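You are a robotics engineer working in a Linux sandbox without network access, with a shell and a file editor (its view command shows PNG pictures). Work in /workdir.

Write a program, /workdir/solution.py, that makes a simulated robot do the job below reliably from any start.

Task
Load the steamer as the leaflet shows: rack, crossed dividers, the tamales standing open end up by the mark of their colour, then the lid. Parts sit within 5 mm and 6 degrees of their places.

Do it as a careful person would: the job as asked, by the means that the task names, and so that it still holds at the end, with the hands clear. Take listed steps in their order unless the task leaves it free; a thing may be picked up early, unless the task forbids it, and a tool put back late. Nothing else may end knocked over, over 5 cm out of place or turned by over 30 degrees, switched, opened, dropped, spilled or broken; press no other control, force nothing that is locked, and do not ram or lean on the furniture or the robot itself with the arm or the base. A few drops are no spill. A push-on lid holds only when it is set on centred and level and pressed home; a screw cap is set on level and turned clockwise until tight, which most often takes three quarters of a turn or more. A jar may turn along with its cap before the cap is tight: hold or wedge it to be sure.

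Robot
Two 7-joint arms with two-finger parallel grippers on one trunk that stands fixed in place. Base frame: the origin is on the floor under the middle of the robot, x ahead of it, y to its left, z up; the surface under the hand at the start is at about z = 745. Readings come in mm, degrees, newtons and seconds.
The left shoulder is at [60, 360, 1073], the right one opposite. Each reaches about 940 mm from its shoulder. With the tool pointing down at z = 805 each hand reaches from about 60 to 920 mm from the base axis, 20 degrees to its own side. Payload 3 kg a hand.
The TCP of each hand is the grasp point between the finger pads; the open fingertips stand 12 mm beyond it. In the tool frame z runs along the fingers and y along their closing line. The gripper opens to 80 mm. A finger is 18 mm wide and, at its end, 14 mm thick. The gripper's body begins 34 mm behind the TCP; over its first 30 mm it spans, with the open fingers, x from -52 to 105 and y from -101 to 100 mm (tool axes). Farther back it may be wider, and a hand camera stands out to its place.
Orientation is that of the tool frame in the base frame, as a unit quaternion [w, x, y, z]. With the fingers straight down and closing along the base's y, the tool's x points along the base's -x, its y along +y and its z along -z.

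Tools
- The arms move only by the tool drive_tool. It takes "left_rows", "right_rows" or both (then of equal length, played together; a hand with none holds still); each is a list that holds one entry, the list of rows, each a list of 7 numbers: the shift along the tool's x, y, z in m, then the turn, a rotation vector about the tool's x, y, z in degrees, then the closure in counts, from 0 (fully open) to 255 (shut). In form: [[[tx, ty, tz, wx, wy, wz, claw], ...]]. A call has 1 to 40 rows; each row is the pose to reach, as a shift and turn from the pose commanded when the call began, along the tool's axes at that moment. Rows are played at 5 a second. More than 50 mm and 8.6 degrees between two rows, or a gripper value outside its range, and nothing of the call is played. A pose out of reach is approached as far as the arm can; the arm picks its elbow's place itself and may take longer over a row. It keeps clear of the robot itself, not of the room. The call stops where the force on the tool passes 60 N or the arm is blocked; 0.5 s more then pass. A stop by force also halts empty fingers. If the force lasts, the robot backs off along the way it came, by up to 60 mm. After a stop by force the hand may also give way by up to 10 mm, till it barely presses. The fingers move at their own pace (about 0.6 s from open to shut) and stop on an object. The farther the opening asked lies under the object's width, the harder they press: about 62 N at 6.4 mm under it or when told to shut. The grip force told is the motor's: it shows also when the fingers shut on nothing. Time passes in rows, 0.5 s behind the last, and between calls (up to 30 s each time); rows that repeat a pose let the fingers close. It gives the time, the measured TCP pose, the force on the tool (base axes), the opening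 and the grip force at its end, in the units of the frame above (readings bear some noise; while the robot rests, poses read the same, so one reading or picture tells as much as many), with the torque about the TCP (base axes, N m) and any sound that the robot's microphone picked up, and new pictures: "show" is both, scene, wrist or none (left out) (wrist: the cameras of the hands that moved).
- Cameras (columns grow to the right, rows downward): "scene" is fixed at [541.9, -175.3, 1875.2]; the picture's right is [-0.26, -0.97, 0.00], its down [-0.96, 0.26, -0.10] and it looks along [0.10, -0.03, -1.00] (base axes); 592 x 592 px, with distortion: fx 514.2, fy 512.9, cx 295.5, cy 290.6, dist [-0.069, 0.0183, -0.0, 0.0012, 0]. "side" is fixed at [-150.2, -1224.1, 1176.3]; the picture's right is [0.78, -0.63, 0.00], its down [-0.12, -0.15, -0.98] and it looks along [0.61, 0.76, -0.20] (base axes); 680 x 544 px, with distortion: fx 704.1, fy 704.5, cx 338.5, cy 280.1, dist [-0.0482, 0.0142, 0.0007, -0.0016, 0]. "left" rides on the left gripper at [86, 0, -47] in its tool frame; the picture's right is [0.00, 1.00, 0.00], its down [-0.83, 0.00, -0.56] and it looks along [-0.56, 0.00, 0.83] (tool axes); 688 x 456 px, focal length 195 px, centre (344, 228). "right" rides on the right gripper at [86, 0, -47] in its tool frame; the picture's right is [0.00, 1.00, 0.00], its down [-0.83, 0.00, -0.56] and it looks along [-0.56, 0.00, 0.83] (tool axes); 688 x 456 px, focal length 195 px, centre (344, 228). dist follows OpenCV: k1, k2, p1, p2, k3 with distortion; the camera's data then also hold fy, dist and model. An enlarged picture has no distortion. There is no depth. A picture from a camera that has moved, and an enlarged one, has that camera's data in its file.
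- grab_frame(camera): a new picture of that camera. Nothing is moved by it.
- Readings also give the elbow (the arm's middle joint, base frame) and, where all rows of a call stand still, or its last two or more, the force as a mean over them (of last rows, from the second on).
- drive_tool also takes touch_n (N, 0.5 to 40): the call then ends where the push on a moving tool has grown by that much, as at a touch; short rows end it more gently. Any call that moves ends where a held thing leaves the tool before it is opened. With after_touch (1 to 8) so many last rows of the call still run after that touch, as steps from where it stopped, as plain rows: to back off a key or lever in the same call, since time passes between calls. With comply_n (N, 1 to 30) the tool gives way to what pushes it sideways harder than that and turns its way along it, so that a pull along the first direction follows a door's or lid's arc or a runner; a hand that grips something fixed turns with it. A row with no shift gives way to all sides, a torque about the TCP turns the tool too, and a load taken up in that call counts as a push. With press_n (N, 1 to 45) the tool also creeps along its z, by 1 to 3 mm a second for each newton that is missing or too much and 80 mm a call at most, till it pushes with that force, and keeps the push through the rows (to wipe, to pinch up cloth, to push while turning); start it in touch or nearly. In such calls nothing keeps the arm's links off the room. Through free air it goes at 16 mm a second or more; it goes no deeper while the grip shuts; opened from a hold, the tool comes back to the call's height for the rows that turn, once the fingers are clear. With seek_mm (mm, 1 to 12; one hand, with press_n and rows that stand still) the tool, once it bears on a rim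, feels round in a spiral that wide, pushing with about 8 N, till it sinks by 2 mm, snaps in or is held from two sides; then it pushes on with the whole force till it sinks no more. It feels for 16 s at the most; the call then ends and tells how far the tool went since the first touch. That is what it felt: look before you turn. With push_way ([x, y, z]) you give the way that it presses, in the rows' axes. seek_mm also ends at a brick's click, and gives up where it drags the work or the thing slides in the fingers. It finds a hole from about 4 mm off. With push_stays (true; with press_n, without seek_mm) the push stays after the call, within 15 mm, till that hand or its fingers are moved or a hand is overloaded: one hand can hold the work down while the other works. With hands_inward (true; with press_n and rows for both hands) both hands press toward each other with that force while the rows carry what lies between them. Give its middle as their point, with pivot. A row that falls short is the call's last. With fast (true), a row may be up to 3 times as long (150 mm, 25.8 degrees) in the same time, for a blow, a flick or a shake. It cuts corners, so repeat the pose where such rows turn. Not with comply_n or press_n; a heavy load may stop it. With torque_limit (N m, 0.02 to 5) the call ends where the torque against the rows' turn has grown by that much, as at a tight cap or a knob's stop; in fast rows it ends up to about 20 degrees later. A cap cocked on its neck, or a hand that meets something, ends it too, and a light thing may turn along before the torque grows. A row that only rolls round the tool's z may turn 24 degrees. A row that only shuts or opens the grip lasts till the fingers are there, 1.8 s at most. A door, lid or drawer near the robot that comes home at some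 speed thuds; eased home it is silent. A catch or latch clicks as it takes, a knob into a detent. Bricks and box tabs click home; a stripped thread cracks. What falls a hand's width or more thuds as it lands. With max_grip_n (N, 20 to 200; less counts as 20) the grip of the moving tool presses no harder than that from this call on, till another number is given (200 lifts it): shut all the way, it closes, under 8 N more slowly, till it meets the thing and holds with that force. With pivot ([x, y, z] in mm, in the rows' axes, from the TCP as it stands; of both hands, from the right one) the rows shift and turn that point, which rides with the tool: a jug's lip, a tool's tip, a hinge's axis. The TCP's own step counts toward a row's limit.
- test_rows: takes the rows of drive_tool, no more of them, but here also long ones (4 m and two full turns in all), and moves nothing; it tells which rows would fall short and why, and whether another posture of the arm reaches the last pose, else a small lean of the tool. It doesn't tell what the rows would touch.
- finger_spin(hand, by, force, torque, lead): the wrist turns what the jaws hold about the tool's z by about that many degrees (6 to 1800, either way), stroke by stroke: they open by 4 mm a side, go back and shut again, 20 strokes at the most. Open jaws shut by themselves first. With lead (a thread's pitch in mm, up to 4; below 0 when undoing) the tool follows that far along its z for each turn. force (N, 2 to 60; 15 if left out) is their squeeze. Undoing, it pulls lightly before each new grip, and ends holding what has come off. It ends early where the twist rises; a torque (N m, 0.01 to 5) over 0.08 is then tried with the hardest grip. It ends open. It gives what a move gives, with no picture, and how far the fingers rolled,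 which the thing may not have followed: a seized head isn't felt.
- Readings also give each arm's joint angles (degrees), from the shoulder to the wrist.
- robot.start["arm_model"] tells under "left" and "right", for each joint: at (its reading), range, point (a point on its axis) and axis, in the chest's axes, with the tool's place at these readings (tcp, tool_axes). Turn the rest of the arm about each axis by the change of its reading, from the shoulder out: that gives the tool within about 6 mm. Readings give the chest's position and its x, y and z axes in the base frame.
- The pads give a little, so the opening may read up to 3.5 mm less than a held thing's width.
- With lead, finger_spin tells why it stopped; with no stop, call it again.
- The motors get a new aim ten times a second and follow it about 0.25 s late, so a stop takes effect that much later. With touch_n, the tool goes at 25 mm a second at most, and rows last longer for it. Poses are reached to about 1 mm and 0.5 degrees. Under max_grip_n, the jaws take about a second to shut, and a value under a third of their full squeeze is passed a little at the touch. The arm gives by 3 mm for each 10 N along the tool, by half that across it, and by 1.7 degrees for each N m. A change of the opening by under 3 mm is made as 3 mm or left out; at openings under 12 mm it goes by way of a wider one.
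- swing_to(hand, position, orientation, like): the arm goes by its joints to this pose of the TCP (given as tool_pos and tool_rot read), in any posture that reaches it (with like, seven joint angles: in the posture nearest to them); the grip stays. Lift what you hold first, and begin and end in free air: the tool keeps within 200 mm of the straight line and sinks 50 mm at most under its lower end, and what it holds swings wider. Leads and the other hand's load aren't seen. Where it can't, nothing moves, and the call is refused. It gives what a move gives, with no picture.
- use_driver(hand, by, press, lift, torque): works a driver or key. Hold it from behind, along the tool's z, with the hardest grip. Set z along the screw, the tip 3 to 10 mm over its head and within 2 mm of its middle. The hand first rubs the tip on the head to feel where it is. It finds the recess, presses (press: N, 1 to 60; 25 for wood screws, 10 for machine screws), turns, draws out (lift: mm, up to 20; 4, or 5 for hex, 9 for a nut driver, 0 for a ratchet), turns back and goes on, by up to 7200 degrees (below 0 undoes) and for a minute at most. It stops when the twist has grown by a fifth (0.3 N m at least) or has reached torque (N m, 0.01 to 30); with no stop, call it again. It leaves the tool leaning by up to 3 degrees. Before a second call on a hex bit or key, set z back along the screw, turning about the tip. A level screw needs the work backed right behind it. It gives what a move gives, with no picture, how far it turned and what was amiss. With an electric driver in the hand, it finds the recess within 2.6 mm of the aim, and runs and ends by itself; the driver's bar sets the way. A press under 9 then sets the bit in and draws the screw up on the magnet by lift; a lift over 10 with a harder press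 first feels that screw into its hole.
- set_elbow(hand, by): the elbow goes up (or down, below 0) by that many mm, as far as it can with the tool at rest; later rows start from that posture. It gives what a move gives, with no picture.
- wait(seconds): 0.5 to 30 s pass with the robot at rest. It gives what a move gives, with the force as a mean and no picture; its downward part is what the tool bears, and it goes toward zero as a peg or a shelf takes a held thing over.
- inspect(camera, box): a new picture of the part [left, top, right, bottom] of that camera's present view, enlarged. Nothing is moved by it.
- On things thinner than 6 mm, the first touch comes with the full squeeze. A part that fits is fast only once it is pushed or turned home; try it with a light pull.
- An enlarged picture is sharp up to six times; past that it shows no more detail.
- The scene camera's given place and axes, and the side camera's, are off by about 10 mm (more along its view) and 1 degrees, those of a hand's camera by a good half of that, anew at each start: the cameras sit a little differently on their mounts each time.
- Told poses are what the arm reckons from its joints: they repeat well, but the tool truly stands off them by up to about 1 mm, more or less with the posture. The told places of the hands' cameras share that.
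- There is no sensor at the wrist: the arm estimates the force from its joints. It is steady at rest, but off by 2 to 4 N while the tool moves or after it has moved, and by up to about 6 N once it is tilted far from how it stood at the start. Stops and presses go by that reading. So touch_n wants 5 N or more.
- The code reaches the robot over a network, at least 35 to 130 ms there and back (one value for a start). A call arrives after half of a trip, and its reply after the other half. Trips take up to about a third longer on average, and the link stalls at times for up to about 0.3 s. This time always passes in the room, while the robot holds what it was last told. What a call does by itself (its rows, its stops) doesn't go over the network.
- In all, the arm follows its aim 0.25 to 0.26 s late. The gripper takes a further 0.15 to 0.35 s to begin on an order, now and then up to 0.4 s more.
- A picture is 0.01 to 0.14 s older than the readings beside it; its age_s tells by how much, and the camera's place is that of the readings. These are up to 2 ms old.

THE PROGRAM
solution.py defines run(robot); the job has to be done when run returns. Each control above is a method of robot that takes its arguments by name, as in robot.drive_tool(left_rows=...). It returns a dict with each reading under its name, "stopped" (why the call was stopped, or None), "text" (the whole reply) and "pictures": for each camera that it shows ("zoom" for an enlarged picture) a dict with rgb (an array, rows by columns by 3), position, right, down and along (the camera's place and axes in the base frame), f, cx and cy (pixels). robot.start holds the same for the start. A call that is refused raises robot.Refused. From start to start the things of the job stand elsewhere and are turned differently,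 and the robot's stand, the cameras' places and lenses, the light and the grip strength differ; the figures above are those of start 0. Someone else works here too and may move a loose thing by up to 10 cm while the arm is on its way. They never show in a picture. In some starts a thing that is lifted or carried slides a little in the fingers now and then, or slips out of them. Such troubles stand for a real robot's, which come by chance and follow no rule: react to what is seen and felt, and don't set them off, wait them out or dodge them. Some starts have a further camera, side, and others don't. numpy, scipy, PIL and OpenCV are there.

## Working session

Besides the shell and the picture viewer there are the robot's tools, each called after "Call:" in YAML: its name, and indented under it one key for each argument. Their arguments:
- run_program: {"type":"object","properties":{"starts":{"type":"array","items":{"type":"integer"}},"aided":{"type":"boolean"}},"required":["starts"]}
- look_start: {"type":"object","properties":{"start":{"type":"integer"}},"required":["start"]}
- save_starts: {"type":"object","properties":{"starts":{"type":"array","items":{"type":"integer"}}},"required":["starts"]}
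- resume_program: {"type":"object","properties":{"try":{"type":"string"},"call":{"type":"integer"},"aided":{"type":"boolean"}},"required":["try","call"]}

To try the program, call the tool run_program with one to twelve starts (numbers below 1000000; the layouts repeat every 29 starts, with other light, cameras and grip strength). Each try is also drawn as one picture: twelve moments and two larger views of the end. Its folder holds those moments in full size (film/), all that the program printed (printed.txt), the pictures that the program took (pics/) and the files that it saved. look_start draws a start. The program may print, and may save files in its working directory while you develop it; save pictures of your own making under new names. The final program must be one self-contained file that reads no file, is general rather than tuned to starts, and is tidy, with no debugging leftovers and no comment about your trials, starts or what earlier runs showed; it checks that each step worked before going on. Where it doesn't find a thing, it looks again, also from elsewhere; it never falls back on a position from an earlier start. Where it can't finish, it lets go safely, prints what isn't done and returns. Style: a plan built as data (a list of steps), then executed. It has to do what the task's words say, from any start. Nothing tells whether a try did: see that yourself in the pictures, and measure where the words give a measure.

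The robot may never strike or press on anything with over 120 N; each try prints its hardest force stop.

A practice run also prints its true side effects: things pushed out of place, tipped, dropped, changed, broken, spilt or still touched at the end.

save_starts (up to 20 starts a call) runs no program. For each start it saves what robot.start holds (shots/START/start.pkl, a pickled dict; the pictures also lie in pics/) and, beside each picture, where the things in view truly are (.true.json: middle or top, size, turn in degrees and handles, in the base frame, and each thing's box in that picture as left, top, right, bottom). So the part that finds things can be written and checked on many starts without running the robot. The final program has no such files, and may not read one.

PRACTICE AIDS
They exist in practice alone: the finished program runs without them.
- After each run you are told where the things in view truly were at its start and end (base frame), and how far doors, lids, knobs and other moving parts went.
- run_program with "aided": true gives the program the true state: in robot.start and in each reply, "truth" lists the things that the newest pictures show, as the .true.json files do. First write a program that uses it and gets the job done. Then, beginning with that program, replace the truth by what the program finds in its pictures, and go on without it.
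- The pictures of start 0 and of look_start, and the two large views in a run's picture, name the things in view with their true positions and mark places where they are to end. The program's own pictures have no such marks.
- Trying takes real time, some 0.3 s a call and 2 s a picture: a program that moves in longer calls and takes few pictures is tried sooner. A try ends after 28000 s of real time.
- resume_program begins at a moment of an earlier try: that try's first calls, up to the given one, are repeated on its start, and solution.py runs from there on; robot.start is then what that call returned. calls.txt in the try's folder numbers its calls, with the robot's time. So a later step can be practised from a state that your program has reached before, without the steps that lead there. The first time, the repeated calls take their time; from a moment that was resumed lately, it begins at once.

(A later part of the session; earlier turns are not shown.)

View /workdir/v/c5.png

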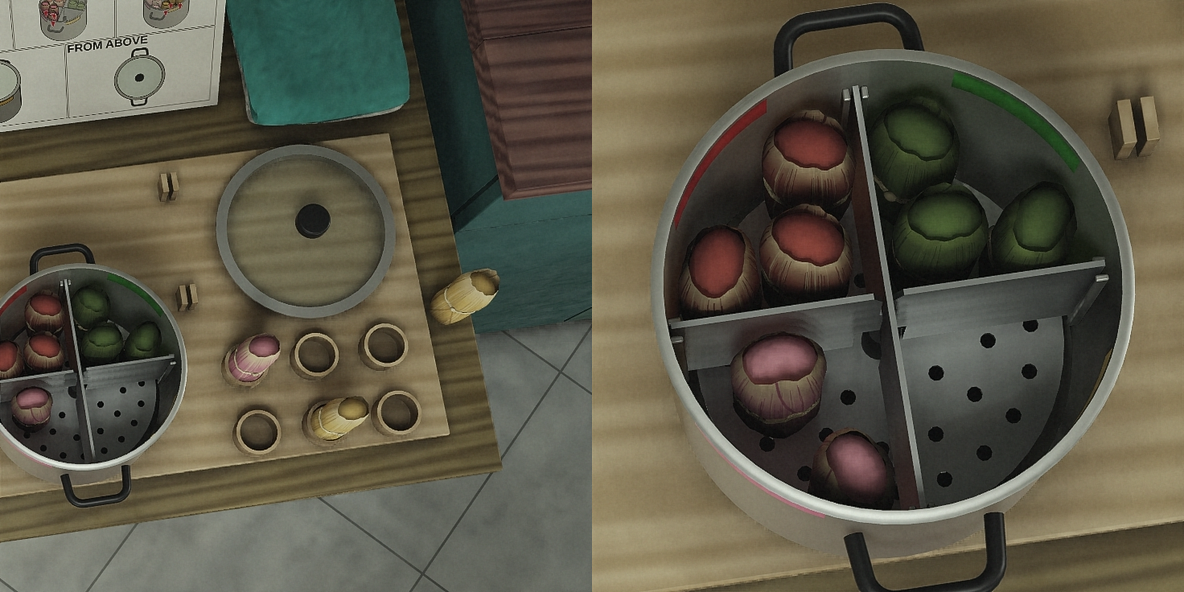

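```bash
cd /workdir && wc -l src/* && cat src/00_header.py src/80_job.py
```

```text
   19 src/00_header.py
   98 src/10_geometry.py
   56 src/15_edges.py
  349 src/20_things.py
  255 src/30_planner.py
  163 src/40_arm.py
  204 src/50_view.py
  221 src/60_eyes.py
  276 src/80_job.py
 1641 total
"""Load the tamal steamer: rack, crossed dividers, twelve tamales and the lid.

The plan is a list of steps (make_plan). Each step looks at its thing, chooses
an arm and a grasp that keep clear of everything else, carries the thing, and
looks again to see that it sits where it should.
"""
from collections import namedtuple
from contextlib import suppress
from itertools import chain

import cv2
import numpy as np
from numpy.linalg import inv, norm
from scipy.optimize import least_squares
from scipy.spatial.transform import Rotation


class Setback(Exception):
    """Something did not go as planned: look again and try anew."""


# ---------------------------------------------------------------------------
# The job
# ---------------------------------------------------------------------------

ATTEMPTS = 4  # at each step
RACK_PLAY = 2.2  # how far off the middle the rack's post may be for the dividers to pass it
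LOOKOUTS = np.array([(-210, -90, 260), (-100, -235, 250), (-270, -270, 250)])  # over the bench, right hand


class Job:
    def __init__(self, robot):
        self.robot = robot
        self.arms = {side: Arm(robot, side) for side in ("right", "left")}
        self.eyes = Eyes(robot, self.arms)
        self.bench = self.spot = None  # spot: the pot's pose for loading
        self.attempt = 0

    # -- Getting out of the way, and looking round

    def park(self, arm):
        """Hold the hand in front of its shoulder, its camera facing the middle of the bench."""
        if not arm.parked:
            place = SHOULDERS[arm.side] * [1, 1.05, 1] + [290, 0, 15]
            yaw = heading(place_of(self.bench.at(-135, 0)) - place)
            arm.travel(self.bench, tool_pose(place, 0.8 * yaw, -25))
            if not arm.held:
                arm.open_to(80)
            arm.parked = True

    def park_all(self, but=None):
        for arm in self.arms.values():
            if arm is not but:
                self.park(arm)

    def tour(self, arm):
        """Pictures of the bench from this arm's side, taken from other places at each attempt."""
        bench, views = self.bench, []
        self.park_all(but=arm)
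        for x, y, z in LOOKOUTS + ring(30 * min(self.attempt, 1), 0, 110 * self.attempt):
            poses = np.array([tool_pose(place_of(bench.at(x - back, MIRROR[arm.side] * y, z)), 0)
                              for back in range(0, 200, 15)])
            arm.travel(bench, poses[np.argmax(np.minimum(room_at(bench, arm.side, poses, 80), 2))])
            views += self.eyes.look(arm, bench, margin=150)
        return views

    def survey(self):
        eyes, views = self.eyes, []
        for arm in self.arms.values():
            back = max(arm.aim[0, 3] - 330, 0)
            arm.go(shift(-back, 0.12 * back * MIRROR[arm.side], max(1080 - arm.aim[2, 3], 0)) @ arm.aim)
        eyes.find_table()
        self.bench = eyes.bench
        for arm in self.arms.values():
            views += self.tour(arm)
            eyes.find_pads(arm)
            if len(views) == len(LOOKOUTS):
                eyes.find_board(views)
            eyes.calibrate([*views, eyes.overview], (8, 5, 3))
        self.park_all()
        eyes.find_all(views + eyes.look_down())

    def withdraw(self):
        """Park the hands, letting go of all but a thing that is still carried."""
        for arm in self.arms.values():
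            if arm.held and not arm.holds():
                self.bench.let_fall(arm.held)
                arm.release()
            elif not arm.held and not arm.parked:
                arm.release()
        self.park_all()

    def look_again(self):
        self.withdraw()
        views = [view for arm in self.arms.values() if not arm.held for view in self.tour(arm)]
        self.park_all()
        self.eyes.find_again(views + self.eyes.look_down())

    # -- Handling one thing

    def approach(self, arm, thing, pick, width):
        """Bring the open fingers round a thing, by what the hand's camera shows of it."""
        hold, views = inv(thing.pose) @ pick, []
        self.park_all(but=arm)
        arm.rise(self.bench)
        arm.open_to(width + APPROACH_PLAY)
        arm.travel(self.bench, raised(pick, 60))
        for height in (22, 0):
            views += self.eyes.look(arm, thing)
            self.eyes.confirm(thing, views)
            arm.go(raised(thing.pose @ hold, height), pace=12, touch_n=8)
        self.eyes.confirm(thing, views + self.eyes.look(arm, thing))
        arm.settle(thing.pose @ hold, touch_n=8)

    def slide_pot(self):
        """Draw the pot by its rim to where both hands reach into it."""
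        bench, pot = self.bench, self.bench.pot
        self.spot = loading_spot(bench)
        if gap(pot.pose, self.spot) < 6:
            return
        side, pick = best_slide(bench, self.spot)
        arm = self.arms[side]
        self.approach(arm, pot, pick, 6)
        if not arm.grip(4):
            raise Setback("the fingers missed the pot's rim")
        way = shift(*(place_of(self.spot) - place_of(pot.pose))[:2])
        arm.go(way @ arm.aim, pace=8, touch_n=28)
        pot.pose = way @ pot.pose
        arm.release()
        self.look_in(arm, pot)
        if gap(pot.pose, self.spot) > 10:
            raise Setback("the pot did not follow")

    def look_in(self, arm, thing):
        """Rise from a thing that has been let go, and see where it has come to rest."""
        views = []
        for _ in range(2):
            arm.go(*way_up(arm.side, arm.aim, arm.aim[2, 3] + 35), pace=15)
            views += self.eyes.look(arm, thing)
        self.eyes.measure(thing, views + self.eyes.look_across(thing), thing.sway, thing.pose)

    def take(self, thing, move):
        arm = self.arms[move.side]
        self.approach(arm, thing, move.pick, move.grasp.width)
        if not arm.close_on(thing, move.grasp.width):
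            raise Setback("the fingers missed the %s" % thing.name)
        arm.held, arm.origin, thing.in_pot = thing, thing.pose, None
        arm.grasp = move.grasp._replace(hold=inv(thing.pose) @ arm.pose)
        arm.go(raised(arm.aim, 35), pace=10)
        return arm

    def bring(self, arm, pose):
        """Carry a held thing over a pose, see how it sits in the fingers, and lower it."""
        bench, thing = self.bench, arm.held
        around = [bench.pot] if bench.pot.is_under(pose) else []
        base = (around or [bench])[0]
        depth = max(bench.level(Pot.height + 8 if around else 40) - thing.lowest(pose), 12)
        pose = inv(base.pose) @ pose
        arm.travel(bench, raised(base.pose @ pose @ arm.grasp.hold, depth + 14))
        for _ in range(2):
            self.eyes.measure_held(arm, *around)
            arm.settle(raised(base.pose @ pose @ arm.grasp.hold, depth))
        self.lower(arm, base.pose @ pose)

    def set_down(self, arm, place):
        """Bring a held thing to its place, or else to a spot on the way there, or at worst back."""
        thing = arm.held
        back = [(arm.origin, 0.0, (1.0,))]
        self.bring(arm, next_release(self.bench, arm, chain(stages(self.bench, thing, place), [back])))
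        arm.release()
        self.bench.let_fall(thing)
        if isinstance(thing, Tamal) and thing.in_pot is not None:
            self.park(arm)
            self.eyes.measure_in_pot(thing)
        else:
            self.look_in(arm, thing)

    def lower(self, arm, pose):
        """Lower a held thing straight to a pose, feeling for the way in where it sticks."""
        thing = arm.held
        tools = np.array([pose @ shift(x, y) @ turn(z=yaw) @ arm.grasp.hold for x, y, yaw in thing.feelers])
        if room_at(self.bench, arm.side, tools, arm.grasp.width + RELEASE_PLAY, [thing])[0] < 0.25:
            raise Setback("the %s has shifted in the fingers" % thing.name)
        for index, tool in enumerate(tools):
            if index:
                arm.settle(raised(tool, arm.aim[2, 3] - tool[2, 3]), within=0.3)
            arm.try_go(tool, thing.pace, touch_n=6)
            if arm.pose[2, 3] < tool[2, 3] + 3:
                return
            arm.go(raised(arm.aim, 8))
        raise Setback("the %s does not go down" % thing.name)

    def carrier(self):
        return next((arm for arm in self.arms.values() if arm.held), None)

    def sits(self, name, seat):
        """Whether a thing of that name was last seen in that seat."""
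        for thing in self.bench.named(name):
            if thing.in_pot is not None and thing.is_at(self.bench.pot.place(seat)):
                thing.seated = True
                return True
        return False

    def load(self, name, seat):
        """Bring a thing of that name to its seat in the pot, taking it anew where needed."""
        bench, pot = self.bench, self.bench.pot
        for _ in range(5):
            if self.sits(name, seat):
                return
            arm = self.carrier()
            if not arm:
                if gap(pot.pose, self.spot) > 15:
                    self.slide_pot()
                loose = [thing for thing in bench.named(name) if not thing.seated]
                askew = [thing for thing in loose if thing.in_pot is not None]
                arm = self.take(*next_move(bench, askew or loose, pot.place(seat)))
            self.set_down(arm, pot.place(seat))
        raise Setback("the %s does not stay in its place" % name)

    def centre_rack(self):
        """Prod the rack to the pot's middle with the lower divider, since no finger gets at it."""
        bench, pot = self.bench, self.bench.pot
        (rack,), (divider,) = bench.named("rack"), bench.named("lower divider")
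        for _ in range(4):
            if norm(rack.in_pot[:2, 3]) < RACK_PLAY:
                return
            arm = self.carrier()
            if not arm:
                seat = [(pot.place(pot.seats[divider.name]), 0.0, divider.falls)]
                move, = best_moves(bench, divider, [divider.pose], prodding_targets(bench), seat)
                if move.cost == np.inf:
                    raise Setback("no grasp brings the divider to the rack")
                arm = self.take(divider, move)
            self.park(arm)
            self.bring(arm, next_release(bench, arm, [prodding_targets(bench)]))
            way = (place_of(pot.pose) - place_of(rack.pose)) * [1, 1, 0]
            start, face = arm.aim, divider.pose[:3, 1]
            arm.settle(shift(*way + PROD_PLAY * face * np.sign(dot(face, way))) @ start, pace=2, touch_n=10)
            arm.go(start, pace=4)
            self.park(arm)
            self.eyes.measure_in_pot(rack)
        raise Setback("the rack does not come to the middle")

    # -- Working through the plan

    def do(self, step):
        """Try a step a few times, looking anew in between; tell whether it worked."""
        for self.attempt in range(ATTEMPTS):
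            try:
                if self.attempt and step.action is not Job.survey:
                    self.look_again()
                step.action(self, *step.details)
                return True
            except (Setback, self.robot.Refused) as setback:
                print("%s: %s" % (step.words, setback))
        return False

    def leave_off(self):
        """Put a carried thing back where it was, and clear the hands."""
        self.withdraw()
        arm = self.carrier()
        if arm:
            arm.travel(self.bench, raised(arm.origin @ arm.grasp.hold, 45))
            arm.try_go(arm.origin @ arm.grasp.hold, pace=3, touch_n=6)
            arm.release()
            self.park(arm)


Step = namedtuple("Step", "words action details", defaults=[()])

PLAN = [
    Step("find the things", Job.survey),
    Step("slide the pot within reach", Job.slide_pot),
    Step("put in the rack", Job.load, ("rack", Pot.seats["rack"])),
    Step("centre the rack", Job.centre_rack),
    Step("put in the lower divider", Job.load, ("lower divider", Pot.seats["lower divider"])),
    Step("cross it with the upper divider", Job.load, ("upper divider", Pot.seats["upper divider"])),
    *(Step("stand %s tamal %d" % (colour, number), Job.load, (colour + " tamal", Seat(x, y, Pot.shelf, mark - 45)))
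      for colour, mark in Pot.marks.items()
      for number, x, y in ((1, 20.5, 60.5), (2, 60.5, 20.5), (3, 25.8, 25.8))),
    Step("put on the lid", Job.load, ("lid", Pot.seats["lid"])),
    Step("clear the hands", Job.withdraw),
]


def run(robot):
    job = Job(robot)
    for index, step in enumerate(PLAN):
        if not job.do(step):
            print("Not done: " + "; ".join(rest.words for rest in PLAN[index:]))
            if job.bench:
                with suppress(Setback, robot.Refused):
                    job.leave_off()
            return
    print("The steamer is loaded.")
```

```bash
cd /workdir && cat src/40_arm.py src/60_eyes.py
```

```text
# ---------------------------------------------------------------------------
# The arms
# ---------------------------------------------------------------------------

TOUCH, FLANK_GRIP, TAPER_GRIP = 1.0, 3.0, 4.2  # N between the fingers, on a tamal


class Arm:
    def __init__(self, robot, side):
        self.robot, self.side = robot, side
        self.held = self.grasp = self.origin = None  # the thing in the hand, how, and where it was
        self.read(robot.start)
        self.aim, self.opening = self.pose, self.width  # as asked; pose and width as measured
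        self.parked = False

    def read(self, reply):
        w, x, y, z = reply[self.side + "_tool_rot"]
        self.pose = shift(*reply[self.side + "_tool_pos"])
        self.pose[:3, :3] = Rotation.from_quat([x, y, z, w]).as_matrix()
        self.width = reply[self.side + "_gripper_width"]
        self.squeeze = reply[self.side + "_finger_force"]
        self.elbow = np.array(reply[self.side + "_elbow"])
        if self.held:
            self.held.pose = self.pose @ inv(self.grasp.hold)

    def drive(self, poses, **options):
        """Play the poses as rows; tell whether they ran to their end."""
        claw = float(np.clip(255 * (1 - self.opening / 80), 0, 255))
        rows = [[*(place_of(step) / 1000).round(7).tolist(), *turn_of(step).round(4).tolist(), claw]
                for step in inv(self.aim) @ np.array(poses)]
        reply = self.robot.drive_tool(**{self.side + "_rows": [rows]}, **options)
        self.read(reply)
        self.aim = moved_to(poses[-1], place_of(self.pose)) if reply["stopped"] else poses[-1]
        self.parked = False
        return not reply["stopped"]

    def try_go(self, goal, pace=45.0, **options):
        """Go straight to a pose, easing in and out, by `pace` mm a row at the most."""
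        way = between(self.side, self.aim, goal, np.linspace(0, 1, 21))
        angle = 20 * max(norm(turn_of(step)) for step in inv(way[:-1]) @ way[1:])
        length = gap(self.aim, goal)
        count = int(max(1.5 * length / pace, 1.5 * angle / 8.2, np.sqrt(length / 3))) + 1
        if count > 40:
            return self.try_go(way[10], pace, **options) and self.try_go(goal, pace, **options)
        shares = np.arange(1, count + 1) / count
        done = self.drive(between(self.side, self.aim, goal, shares ** 2 * (3 - 2 * shares)), **options)
        # Rows start from the robot's own aim, which is not told: let the readings correct ours.
        miss = inv(self.aim) @ self.pose
        trust = 1.0 if norm(place_of(miss)) > 5 or norm(turn_of(miss)) > 2 else 0.25
        self.aim = self.aim @ shift(*trust * place_of(miss)) @ turn(*trust * turn_of(miss))
        return done

    def go(self, *goals, **options):
        for goal in goals:
            done = self.try_go(goal, **options)
            if self.held and not self.holds():
                raise Setback("the %s has slipped out" % self.held.name)
            if not done:
                raise Setback("the %s hand met something" % self.side)
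            if gap(self.pose, goal) > 8:
                raise Setback("the %s hand fell short" % self.side)

    def settle(self, goal, within=0.5, **options):
        """Go to a pose until the tool, and what it holds, stand right over their places."""
        points = apply(inv(self.pose), self.held.hull()) if self.held else np.zeros((1, 3))
        for attempt in range(6):
            self.go(raised(goal, 0.6 * (attempt % 2)), **options)
            if norm((apply(self.pose, points) - apply(goal, points))[:, :2], axis=1).max() < within:
                return
            within += 0.05

    def open_to(self, width):
        self.opening = width
        self.drive([self.aim])

    def grip(self, width):
        """Shut on a rigid thing; tell whether it is there."""
        self.open_to(0)
        return abs(self.width - width) < min(4, 0.6 * width)

    def pinch(self, width, force):
        """Close on a soft thing with little more than this force; tell whether it is there.

        Fingers that are held up short of the opening asked go on to crush it. So they close
        by their smallest step, which passes that opening, from ever nearer to the thing.
        """
        start = width + 3.0
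        for _ in range(10):
            self.open_to(start)
            start = self.width
            for step in (2.0, 2.3):
                if self.width > start - 0.7:
                    self.open_to(start - step)
            if self.squeeze > force:
                self.hold_still()
                return True
            start -= 0.55 if self.squeeze > 0.4 else 1.0
            self.open_to(start + 4.5)
        return False

    def hold_still(self):
        """Ask for an opening so little wider that the fingers neither move nor press on."""
        self.opening = self.width + 1.0

    def wedge(self, force):
        """Slide the fingers down a tapering thing until they press with this force."""
        for _ in range(12):
            if self.squeeze < force:
                self.drive([raised(self.aim, -1.2)])
                self.hold_still()
        return self.squeeze > 0.7 * force

    def close_on(self, thing, width):
        """Take a thing between the fingers in the way that suits it; tell whether it is there."""
        if not isinstance(thing, Tamal):
            return self.grip(width)
        if thing.fallen:
            return self.pinch(width, FLANK_GRIP)
        self.go(raised(self.aim, 4))
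        return self.pinch(width - 1, TOUCH) and self.wedge(TAPER_GRIP)

    def holds(self):
        return self.width > 0.8 and self.squeeze > 0.8

    def release(self):
        width = max(self.width, self.grasp.width if self.held else 0)
        self.held = None
        self.open_to(min(width + RELEASE_PLAY, 80))

    def lift_elbow(self):
        """Bring the elbow back up where it has swung aside."""
        shoulder = SHOULDERS[self.side]
        wrist = posture(self.side, self.pose[None]).balls[0, 0, :3]
        line = unit(wrist - shoulder)
        out = self.elbow - shoulder - line * dot(self.elbow - shoulder, line)
        top = unit(UP - line * line[2]) * norm(out)
        if norm(top - out) > 90:
            self.read(self.robot.set_elbow(hand=self.side, by=float(top[2] - out[2])))

    def travel_level(self, bench, pose):
        """The height of the tool at which it and its load pass over everything on the bench."""
        balls = hand_balls(self.width)
        lowest = np.min(apply(pose, balls[:, :3])[:, 2] - balls[:, 3])
        if self.held:
            lowest = min(lowest, apply(pose @ inv(self.pose), self.held.hull())[:, 2].min())
        return bench.level(Pot.height + 22) + pose[2, 3] - lowest

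    def rise(self, bench):
        level = self.travel_level(bench, self.aim)
        if level > self.aim[2, 3] + 3:
            self.go(*way_up(self.side, self.aim, level), pace=30)

    def travel(self, bench, goal):
        """Go up, across and straight down to a pose."""
        self.rise(bench)
        *down, over = way_up(self.side, goal, self.travel_level(bench, goal))
        for corner in way_across(bench, self.side, self.aim, over, self.width, [self.held]):
            self.go(corner)
            self.lift_elbow()
        if gap(over, goal) > 0.5:
            self.go(*down, goal, pace=25)


# ---------------------------------------------------------------------------
# Finding and measuring the things
# ---------------------------------------------------------------------------

def first(entry):
    return entry[0]


class Eyes:
    def __init__(self, robot, arms):
        self.arms = arms
        self.cameras = {name: Camera(robot, name, arms) for name in ("scene", *arms)}
        self.bench = self.overview = None
        self.pads = []  # sights of the finger pads, which tie the hands' cameras to the hands

    def sights(self, things, views):
        found = [(thing, view, view.visible_edges(thing, self.bench.things))
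                 for thing in things for view in views]
        return [sight for sight in found if len(sight[2])]

    def look(self, arm, *things, margin=20):
        return [self.cameras[arm.side].look(*things, margin=margin)]

    def look_across(self, *things, margin=20):
        """Pictures by the hands that are parked."""
        return [self.cameras[side].look(*things, margin=margin)
                for side, arm in self.arms.items() if arm.parked]

    def look_down(self):
        halves = [grid((-280, 110), ys, (0, 100)) for ys in ((-20, 460), (-460, 20))]
        return [self.cameras["scene"].look_at(apply(self.bench.pose, half)) for half in halves]

    # -- The table, the board and the cameras' true poses

    def find_table(self):
        """Find the table roughly, from above, anywhere within the arms' reach."""
        self.overview = self.cameras["scene"].look_at(grid((480, 1020), (-800, 550), [WORK_HEIGHT]))
        table = Table("table", 1.0, shift(800, -100, WORK_HEIGHT + 10))
        score, table.pose = search(table, [self.overview], table.pose, (160, 330, 0, 0, 0, 14), 10)
        if score < table.least_likeness:
            raise Setback("the table does not show")
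        self.bench, self.pads = Bench(table, 1.05), []

    def find_board(self, views):
        """Find the table in a hand's pictures, and then the board, well within its edges."""
        bench, table = self.bench, self.bench.table
        _, table.pose = search(table, views, table.pose, (60, 60, 18, 0, 0, 3), 6)
        self.fit_table(views)
        self.align(self.overview, table, (60, 60, 30, 0, 0, 3), 6)
        found = []
        for scale in np.arange(0.93, 1.13, 0.015):
            board = Bench(table, scale)
            score, pose = search(board, [*views, self.overview], table.pose, (16, 24, 8, 0, 0, 1), 4)
            corners = apply(inv(table.pose) @ pose, scale * grid(*board.board[:2], [-100]))
            found.append((score * (box(*table.top)(corners).max() < -12), scale, pose))
        _, bench.scale, bench.pose = max(found, key=first)

    def fit_table(self, views):
        table = self.bench.table
        fit(self.sights([table], views), [Freedom(table, (8, 8, 5, 0, 0, 1))], passes=(10, 6))

    def align(self, view, thing, reach, step):
        """Shift a camera so that it shows the thing where that is known to be."""
        score, pose = search(thing, [view], thing.pose, reach, step)
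        if score < thing.least_likeness:
            raise Setback("the %s does not show" % thing.name)
        view.camera.pose = inv(view.told) @ thing.pose @ inv(pose) @ view.pose

    def find_pads(self, arm):
        view, = self.look(arm, Hand(arm.pose, arm.width), margin=14)
        hand = min(view.hands, key=lambda one: gap(one.pose, arm.pose))
        self.align(view, hand, (22, 22, 22, 0, 0, 0), 2)
        self.pads.append((hand, view, hand.edges(None)))

    def calibrate(self, views, passes):
        """Fit the cameras, the board, its scale and the things on it to all pictures at once."""
        things = [self.bench, *self.bench.things]
        freedoms = [Freedom(camera, (6, 6, 12, 0.7, 0.7, 0.7)) for camera in self.cameras.values()]
        freedoms += [Freedom(thing, (5, 5, 5, 0, 0, 2)) for thing in things]
        fit(self.pads + self.sights(things, views), freedoms, things, passes)

    def balance(self, views):
        """Take each camera's colour cast from the pot's bare rim."""
        pot = self.bench.pot
        rim = apply(pot.pose, pot.scale * ring(84.5, 151, range(0, 360, 5)))
        for camera in self.cameras.values():
            shades = np.concatenate([view.sample(view.shades, view.project(rim))
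                                     for view in views if view.camera is camera])
            camera.cast = np.median(shades[shades[:, 0] > 0], axis=0) - (0, 0.02, 0.09)

    def find_all(self, views):
        bench = self.bench
        self.add([Pot("pot", bench.scale), Rack("rack", bench.scale), Lid("lid", bench.scale)], views)
        self.calibrate(views, (4, 2, 1.2))
        self.fit_table(views)
        self.balance(views)
        self.add([Divider(name, bench.scale) for name in bench.slots], views)
        self.add([Tamal(colour, bench.scale) for colour in 3 * list(Pot.marks)], views)

    def add(self, things, views):
        for thing in things:
            if not self.find(thing, views):
                raise Setback("the %s does not show" % thing.name)
            self.bench.things.append(thing)

    def find_again(self, views):
        """Bring the poses of all loose things up to date."""
        held = [arm.held for arm in self.arms.values()]
        for thing in self.bench.things:
            if not thing.seated and thing not in held:
                known = thing.pose, thing.in_pot
                enough = thing.sure_likeness if thing.in_pot is None else thing.least_likeness
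                if self.match(thing, views, thing.play()) >= enough:
                    self.measure(thing, views)
                elif not self.find(thing, views):
                    thing.pose, thing.in_pot = known
                    raise Setback("the %s does not show" % thing.name)

    # -- Things that may be anywhere

    def find(self, thing, views):
        """Look for a thing all over the table; tell whether it shows."""
        bench, thing.in_pot = self.bench, None
        if isinstance(thing, Divider):
            stand = bench.at(0, bench.slots[thing.name])
            guesses = [stand @ shift(along) for along in (0, -14, 14, -28, 28)]
        else:
            guesses = self.guesses(thing, views, [shift()], 4, 4)
        if isinstance(thing, Pot):
            guesses = [guess @ turn(z=yaw) for guess in guesses[:1] for yaw in range(0, 360, 12)]
        score = self.best_of(thing, views, guesses)
        if isinstance(thing, Tamal) and score < thing.sure_likeness:
            leans = [shift(z=15 * np.sin(np.radians(lean))) @ turn(z=yaw) @ turn(y=lean)
                     for yaw, lean in grid(range(0, 360, 20), (20, 38, 55, 72, 90))]
            self.best_of(thing, views, [thing.pose, *self.guesses(thing, views, leans, 11, 8)])
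            score = self.match(thing, views, thing.play())
        if score >= thing.least_likeness:
            self.measure(thing, views)
        return score >= thing.least_likeness

    def guesses(self, thing, views, turns, step, count):
        """The likeliest poses of a thing that rests somewhere, turned in one of these ways."""
        bench = self.bench
        places = bench.ground(apply(bench.pose, grid(range(-275, 110, step), range(-440, 440, step), [0])))
        poses = (nudges(np.c_[places, 0 * places])[:, None] @ np.array(turns)).reshape(-1, 4, 4)
        poses = poses[~thing.clashes(poses, bench.things)]
        thing.pose = shift(*places.mean(axis=0))
        for every in (7, 1):  # sift by a few edges first
            sights = [(thing, view, thing.edges(place_of(view.pose) - place_of(thing.pose))[index % every::every])
                      for index, view in enumerate(views)]
            poses = poses[np.argsort(-likeness(thing, sights, poses, 1.3 + 0.3 * step))[:len(poses) // 12]]
        guesses = []
        while len(poses) and len(guesses) < count:
            guesses.append(poses[0])
            middles = thing.middle(poses)
            poses = poses[(gap(poses, poses[0]) > 20) | (norm(middles - middles[0], axis=1) > 20)]
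        return guesses

    def best_of(self, thing, views, guesses):
        found = []
        for thing.pose in guesses:
            found.append(search(thing, self.near(thing, views), thing.frame, thing.play(), 4, self.bench.things))
        _, thing.pose = max(found, key=first)
        return self.match(thing, views, thing.play())

    # -- Things whose poses are roughly known

    def near(self, thing, views):
        return [view for view in views if view.pixels_per_mm(thing) > 0.45]

    def match(self, thing, views, reach, frame=None):
        """Move a thing to where it matches the pictures best, within reach; tell its likeness."""
        frame = thing.frame if frame is None else frame
        found = [(*search(thing, self.near(thing, views), frame, reach, 2.5, self.bench.things), thing.stretch)
                 for thing.stretch in thing.stretches]
        score, thing.pose, thing.stretch = max(found, key=first)
        return score

    def locate(self, thing, views, reach=None, frame=None):
        """Make sure that a thing shows near its expected pose; tell how far that may be off."""
        reach = thing.play() if reach is None else reach
        freedom = Freedom(thing, np.divide(reach, 4) + (0.5, 0.5, 0.5, 0.2, 0.2, 0.2),
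                          thing.frame if frame is None else frame)
        if self.match(thing, views, reach, frame) < thing.least_likeness:
            thing.pose = freedom.expected
            raise Setback("the %s is not where it should be" % thing.name)
        return freedom

    def measure(self, thing, views, reach=None, frame=None):
        freedom = self.locate(thing, views, reach, frame)
        fit(self.sights([thing], views), [freedom])
        self.bench.note(thing)

    def confirm(self, thing, views):
        """Measure a thing in a series of pictures, making sure that the last still shows it."""
        self.measure(thing, views)
        if likeness(thing, self.sights([thing], views[-1:]), thing.pose[None], 0.6)[0] < 0.7 * thing.least_likeness:
            raise Setback("the %s has moved" % thing.name)

    def measure_in_pot(self, *things):
        """See from above how things stand in the pot."""
        pot = self.bench.pot
        view = self.cameras["scene"].look(pot)
        known = self.locate(pot, [view]).expected
        fit(self.sights([pot], [view]), [Freedom(pot, (3, 3, 0, 0, 0, 1))])
        view.pose, pot.pose = known @ inv(pot.pose) @ view.pose, known
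        for thing in things:
            self.measure(thing, [view])

    def measure_held(self, arm, *around):
        """See how the held thing sits in the fingers, and where the things round it are."""
        thing = arm.held
        own, across = self.look(arm, thing, *around), self.look_across(thing, *around)
        freedoms = [self.locate(thing, own + across, thing.slip, arm.pose)]
        freedoms += [self.locate(other, own + across) for other in around]
        freedoms += [Freedom(view, (1.5, 1.5, 0, 0, 0, 0.1)) for view in across]
        fit(self.sights([thing, *around], own + across), freedoms)
        arm.grasp = arm.grasp._replace(hold=inv(thing.pose) @ arm.pose)
        self.bench.note(thing)
```

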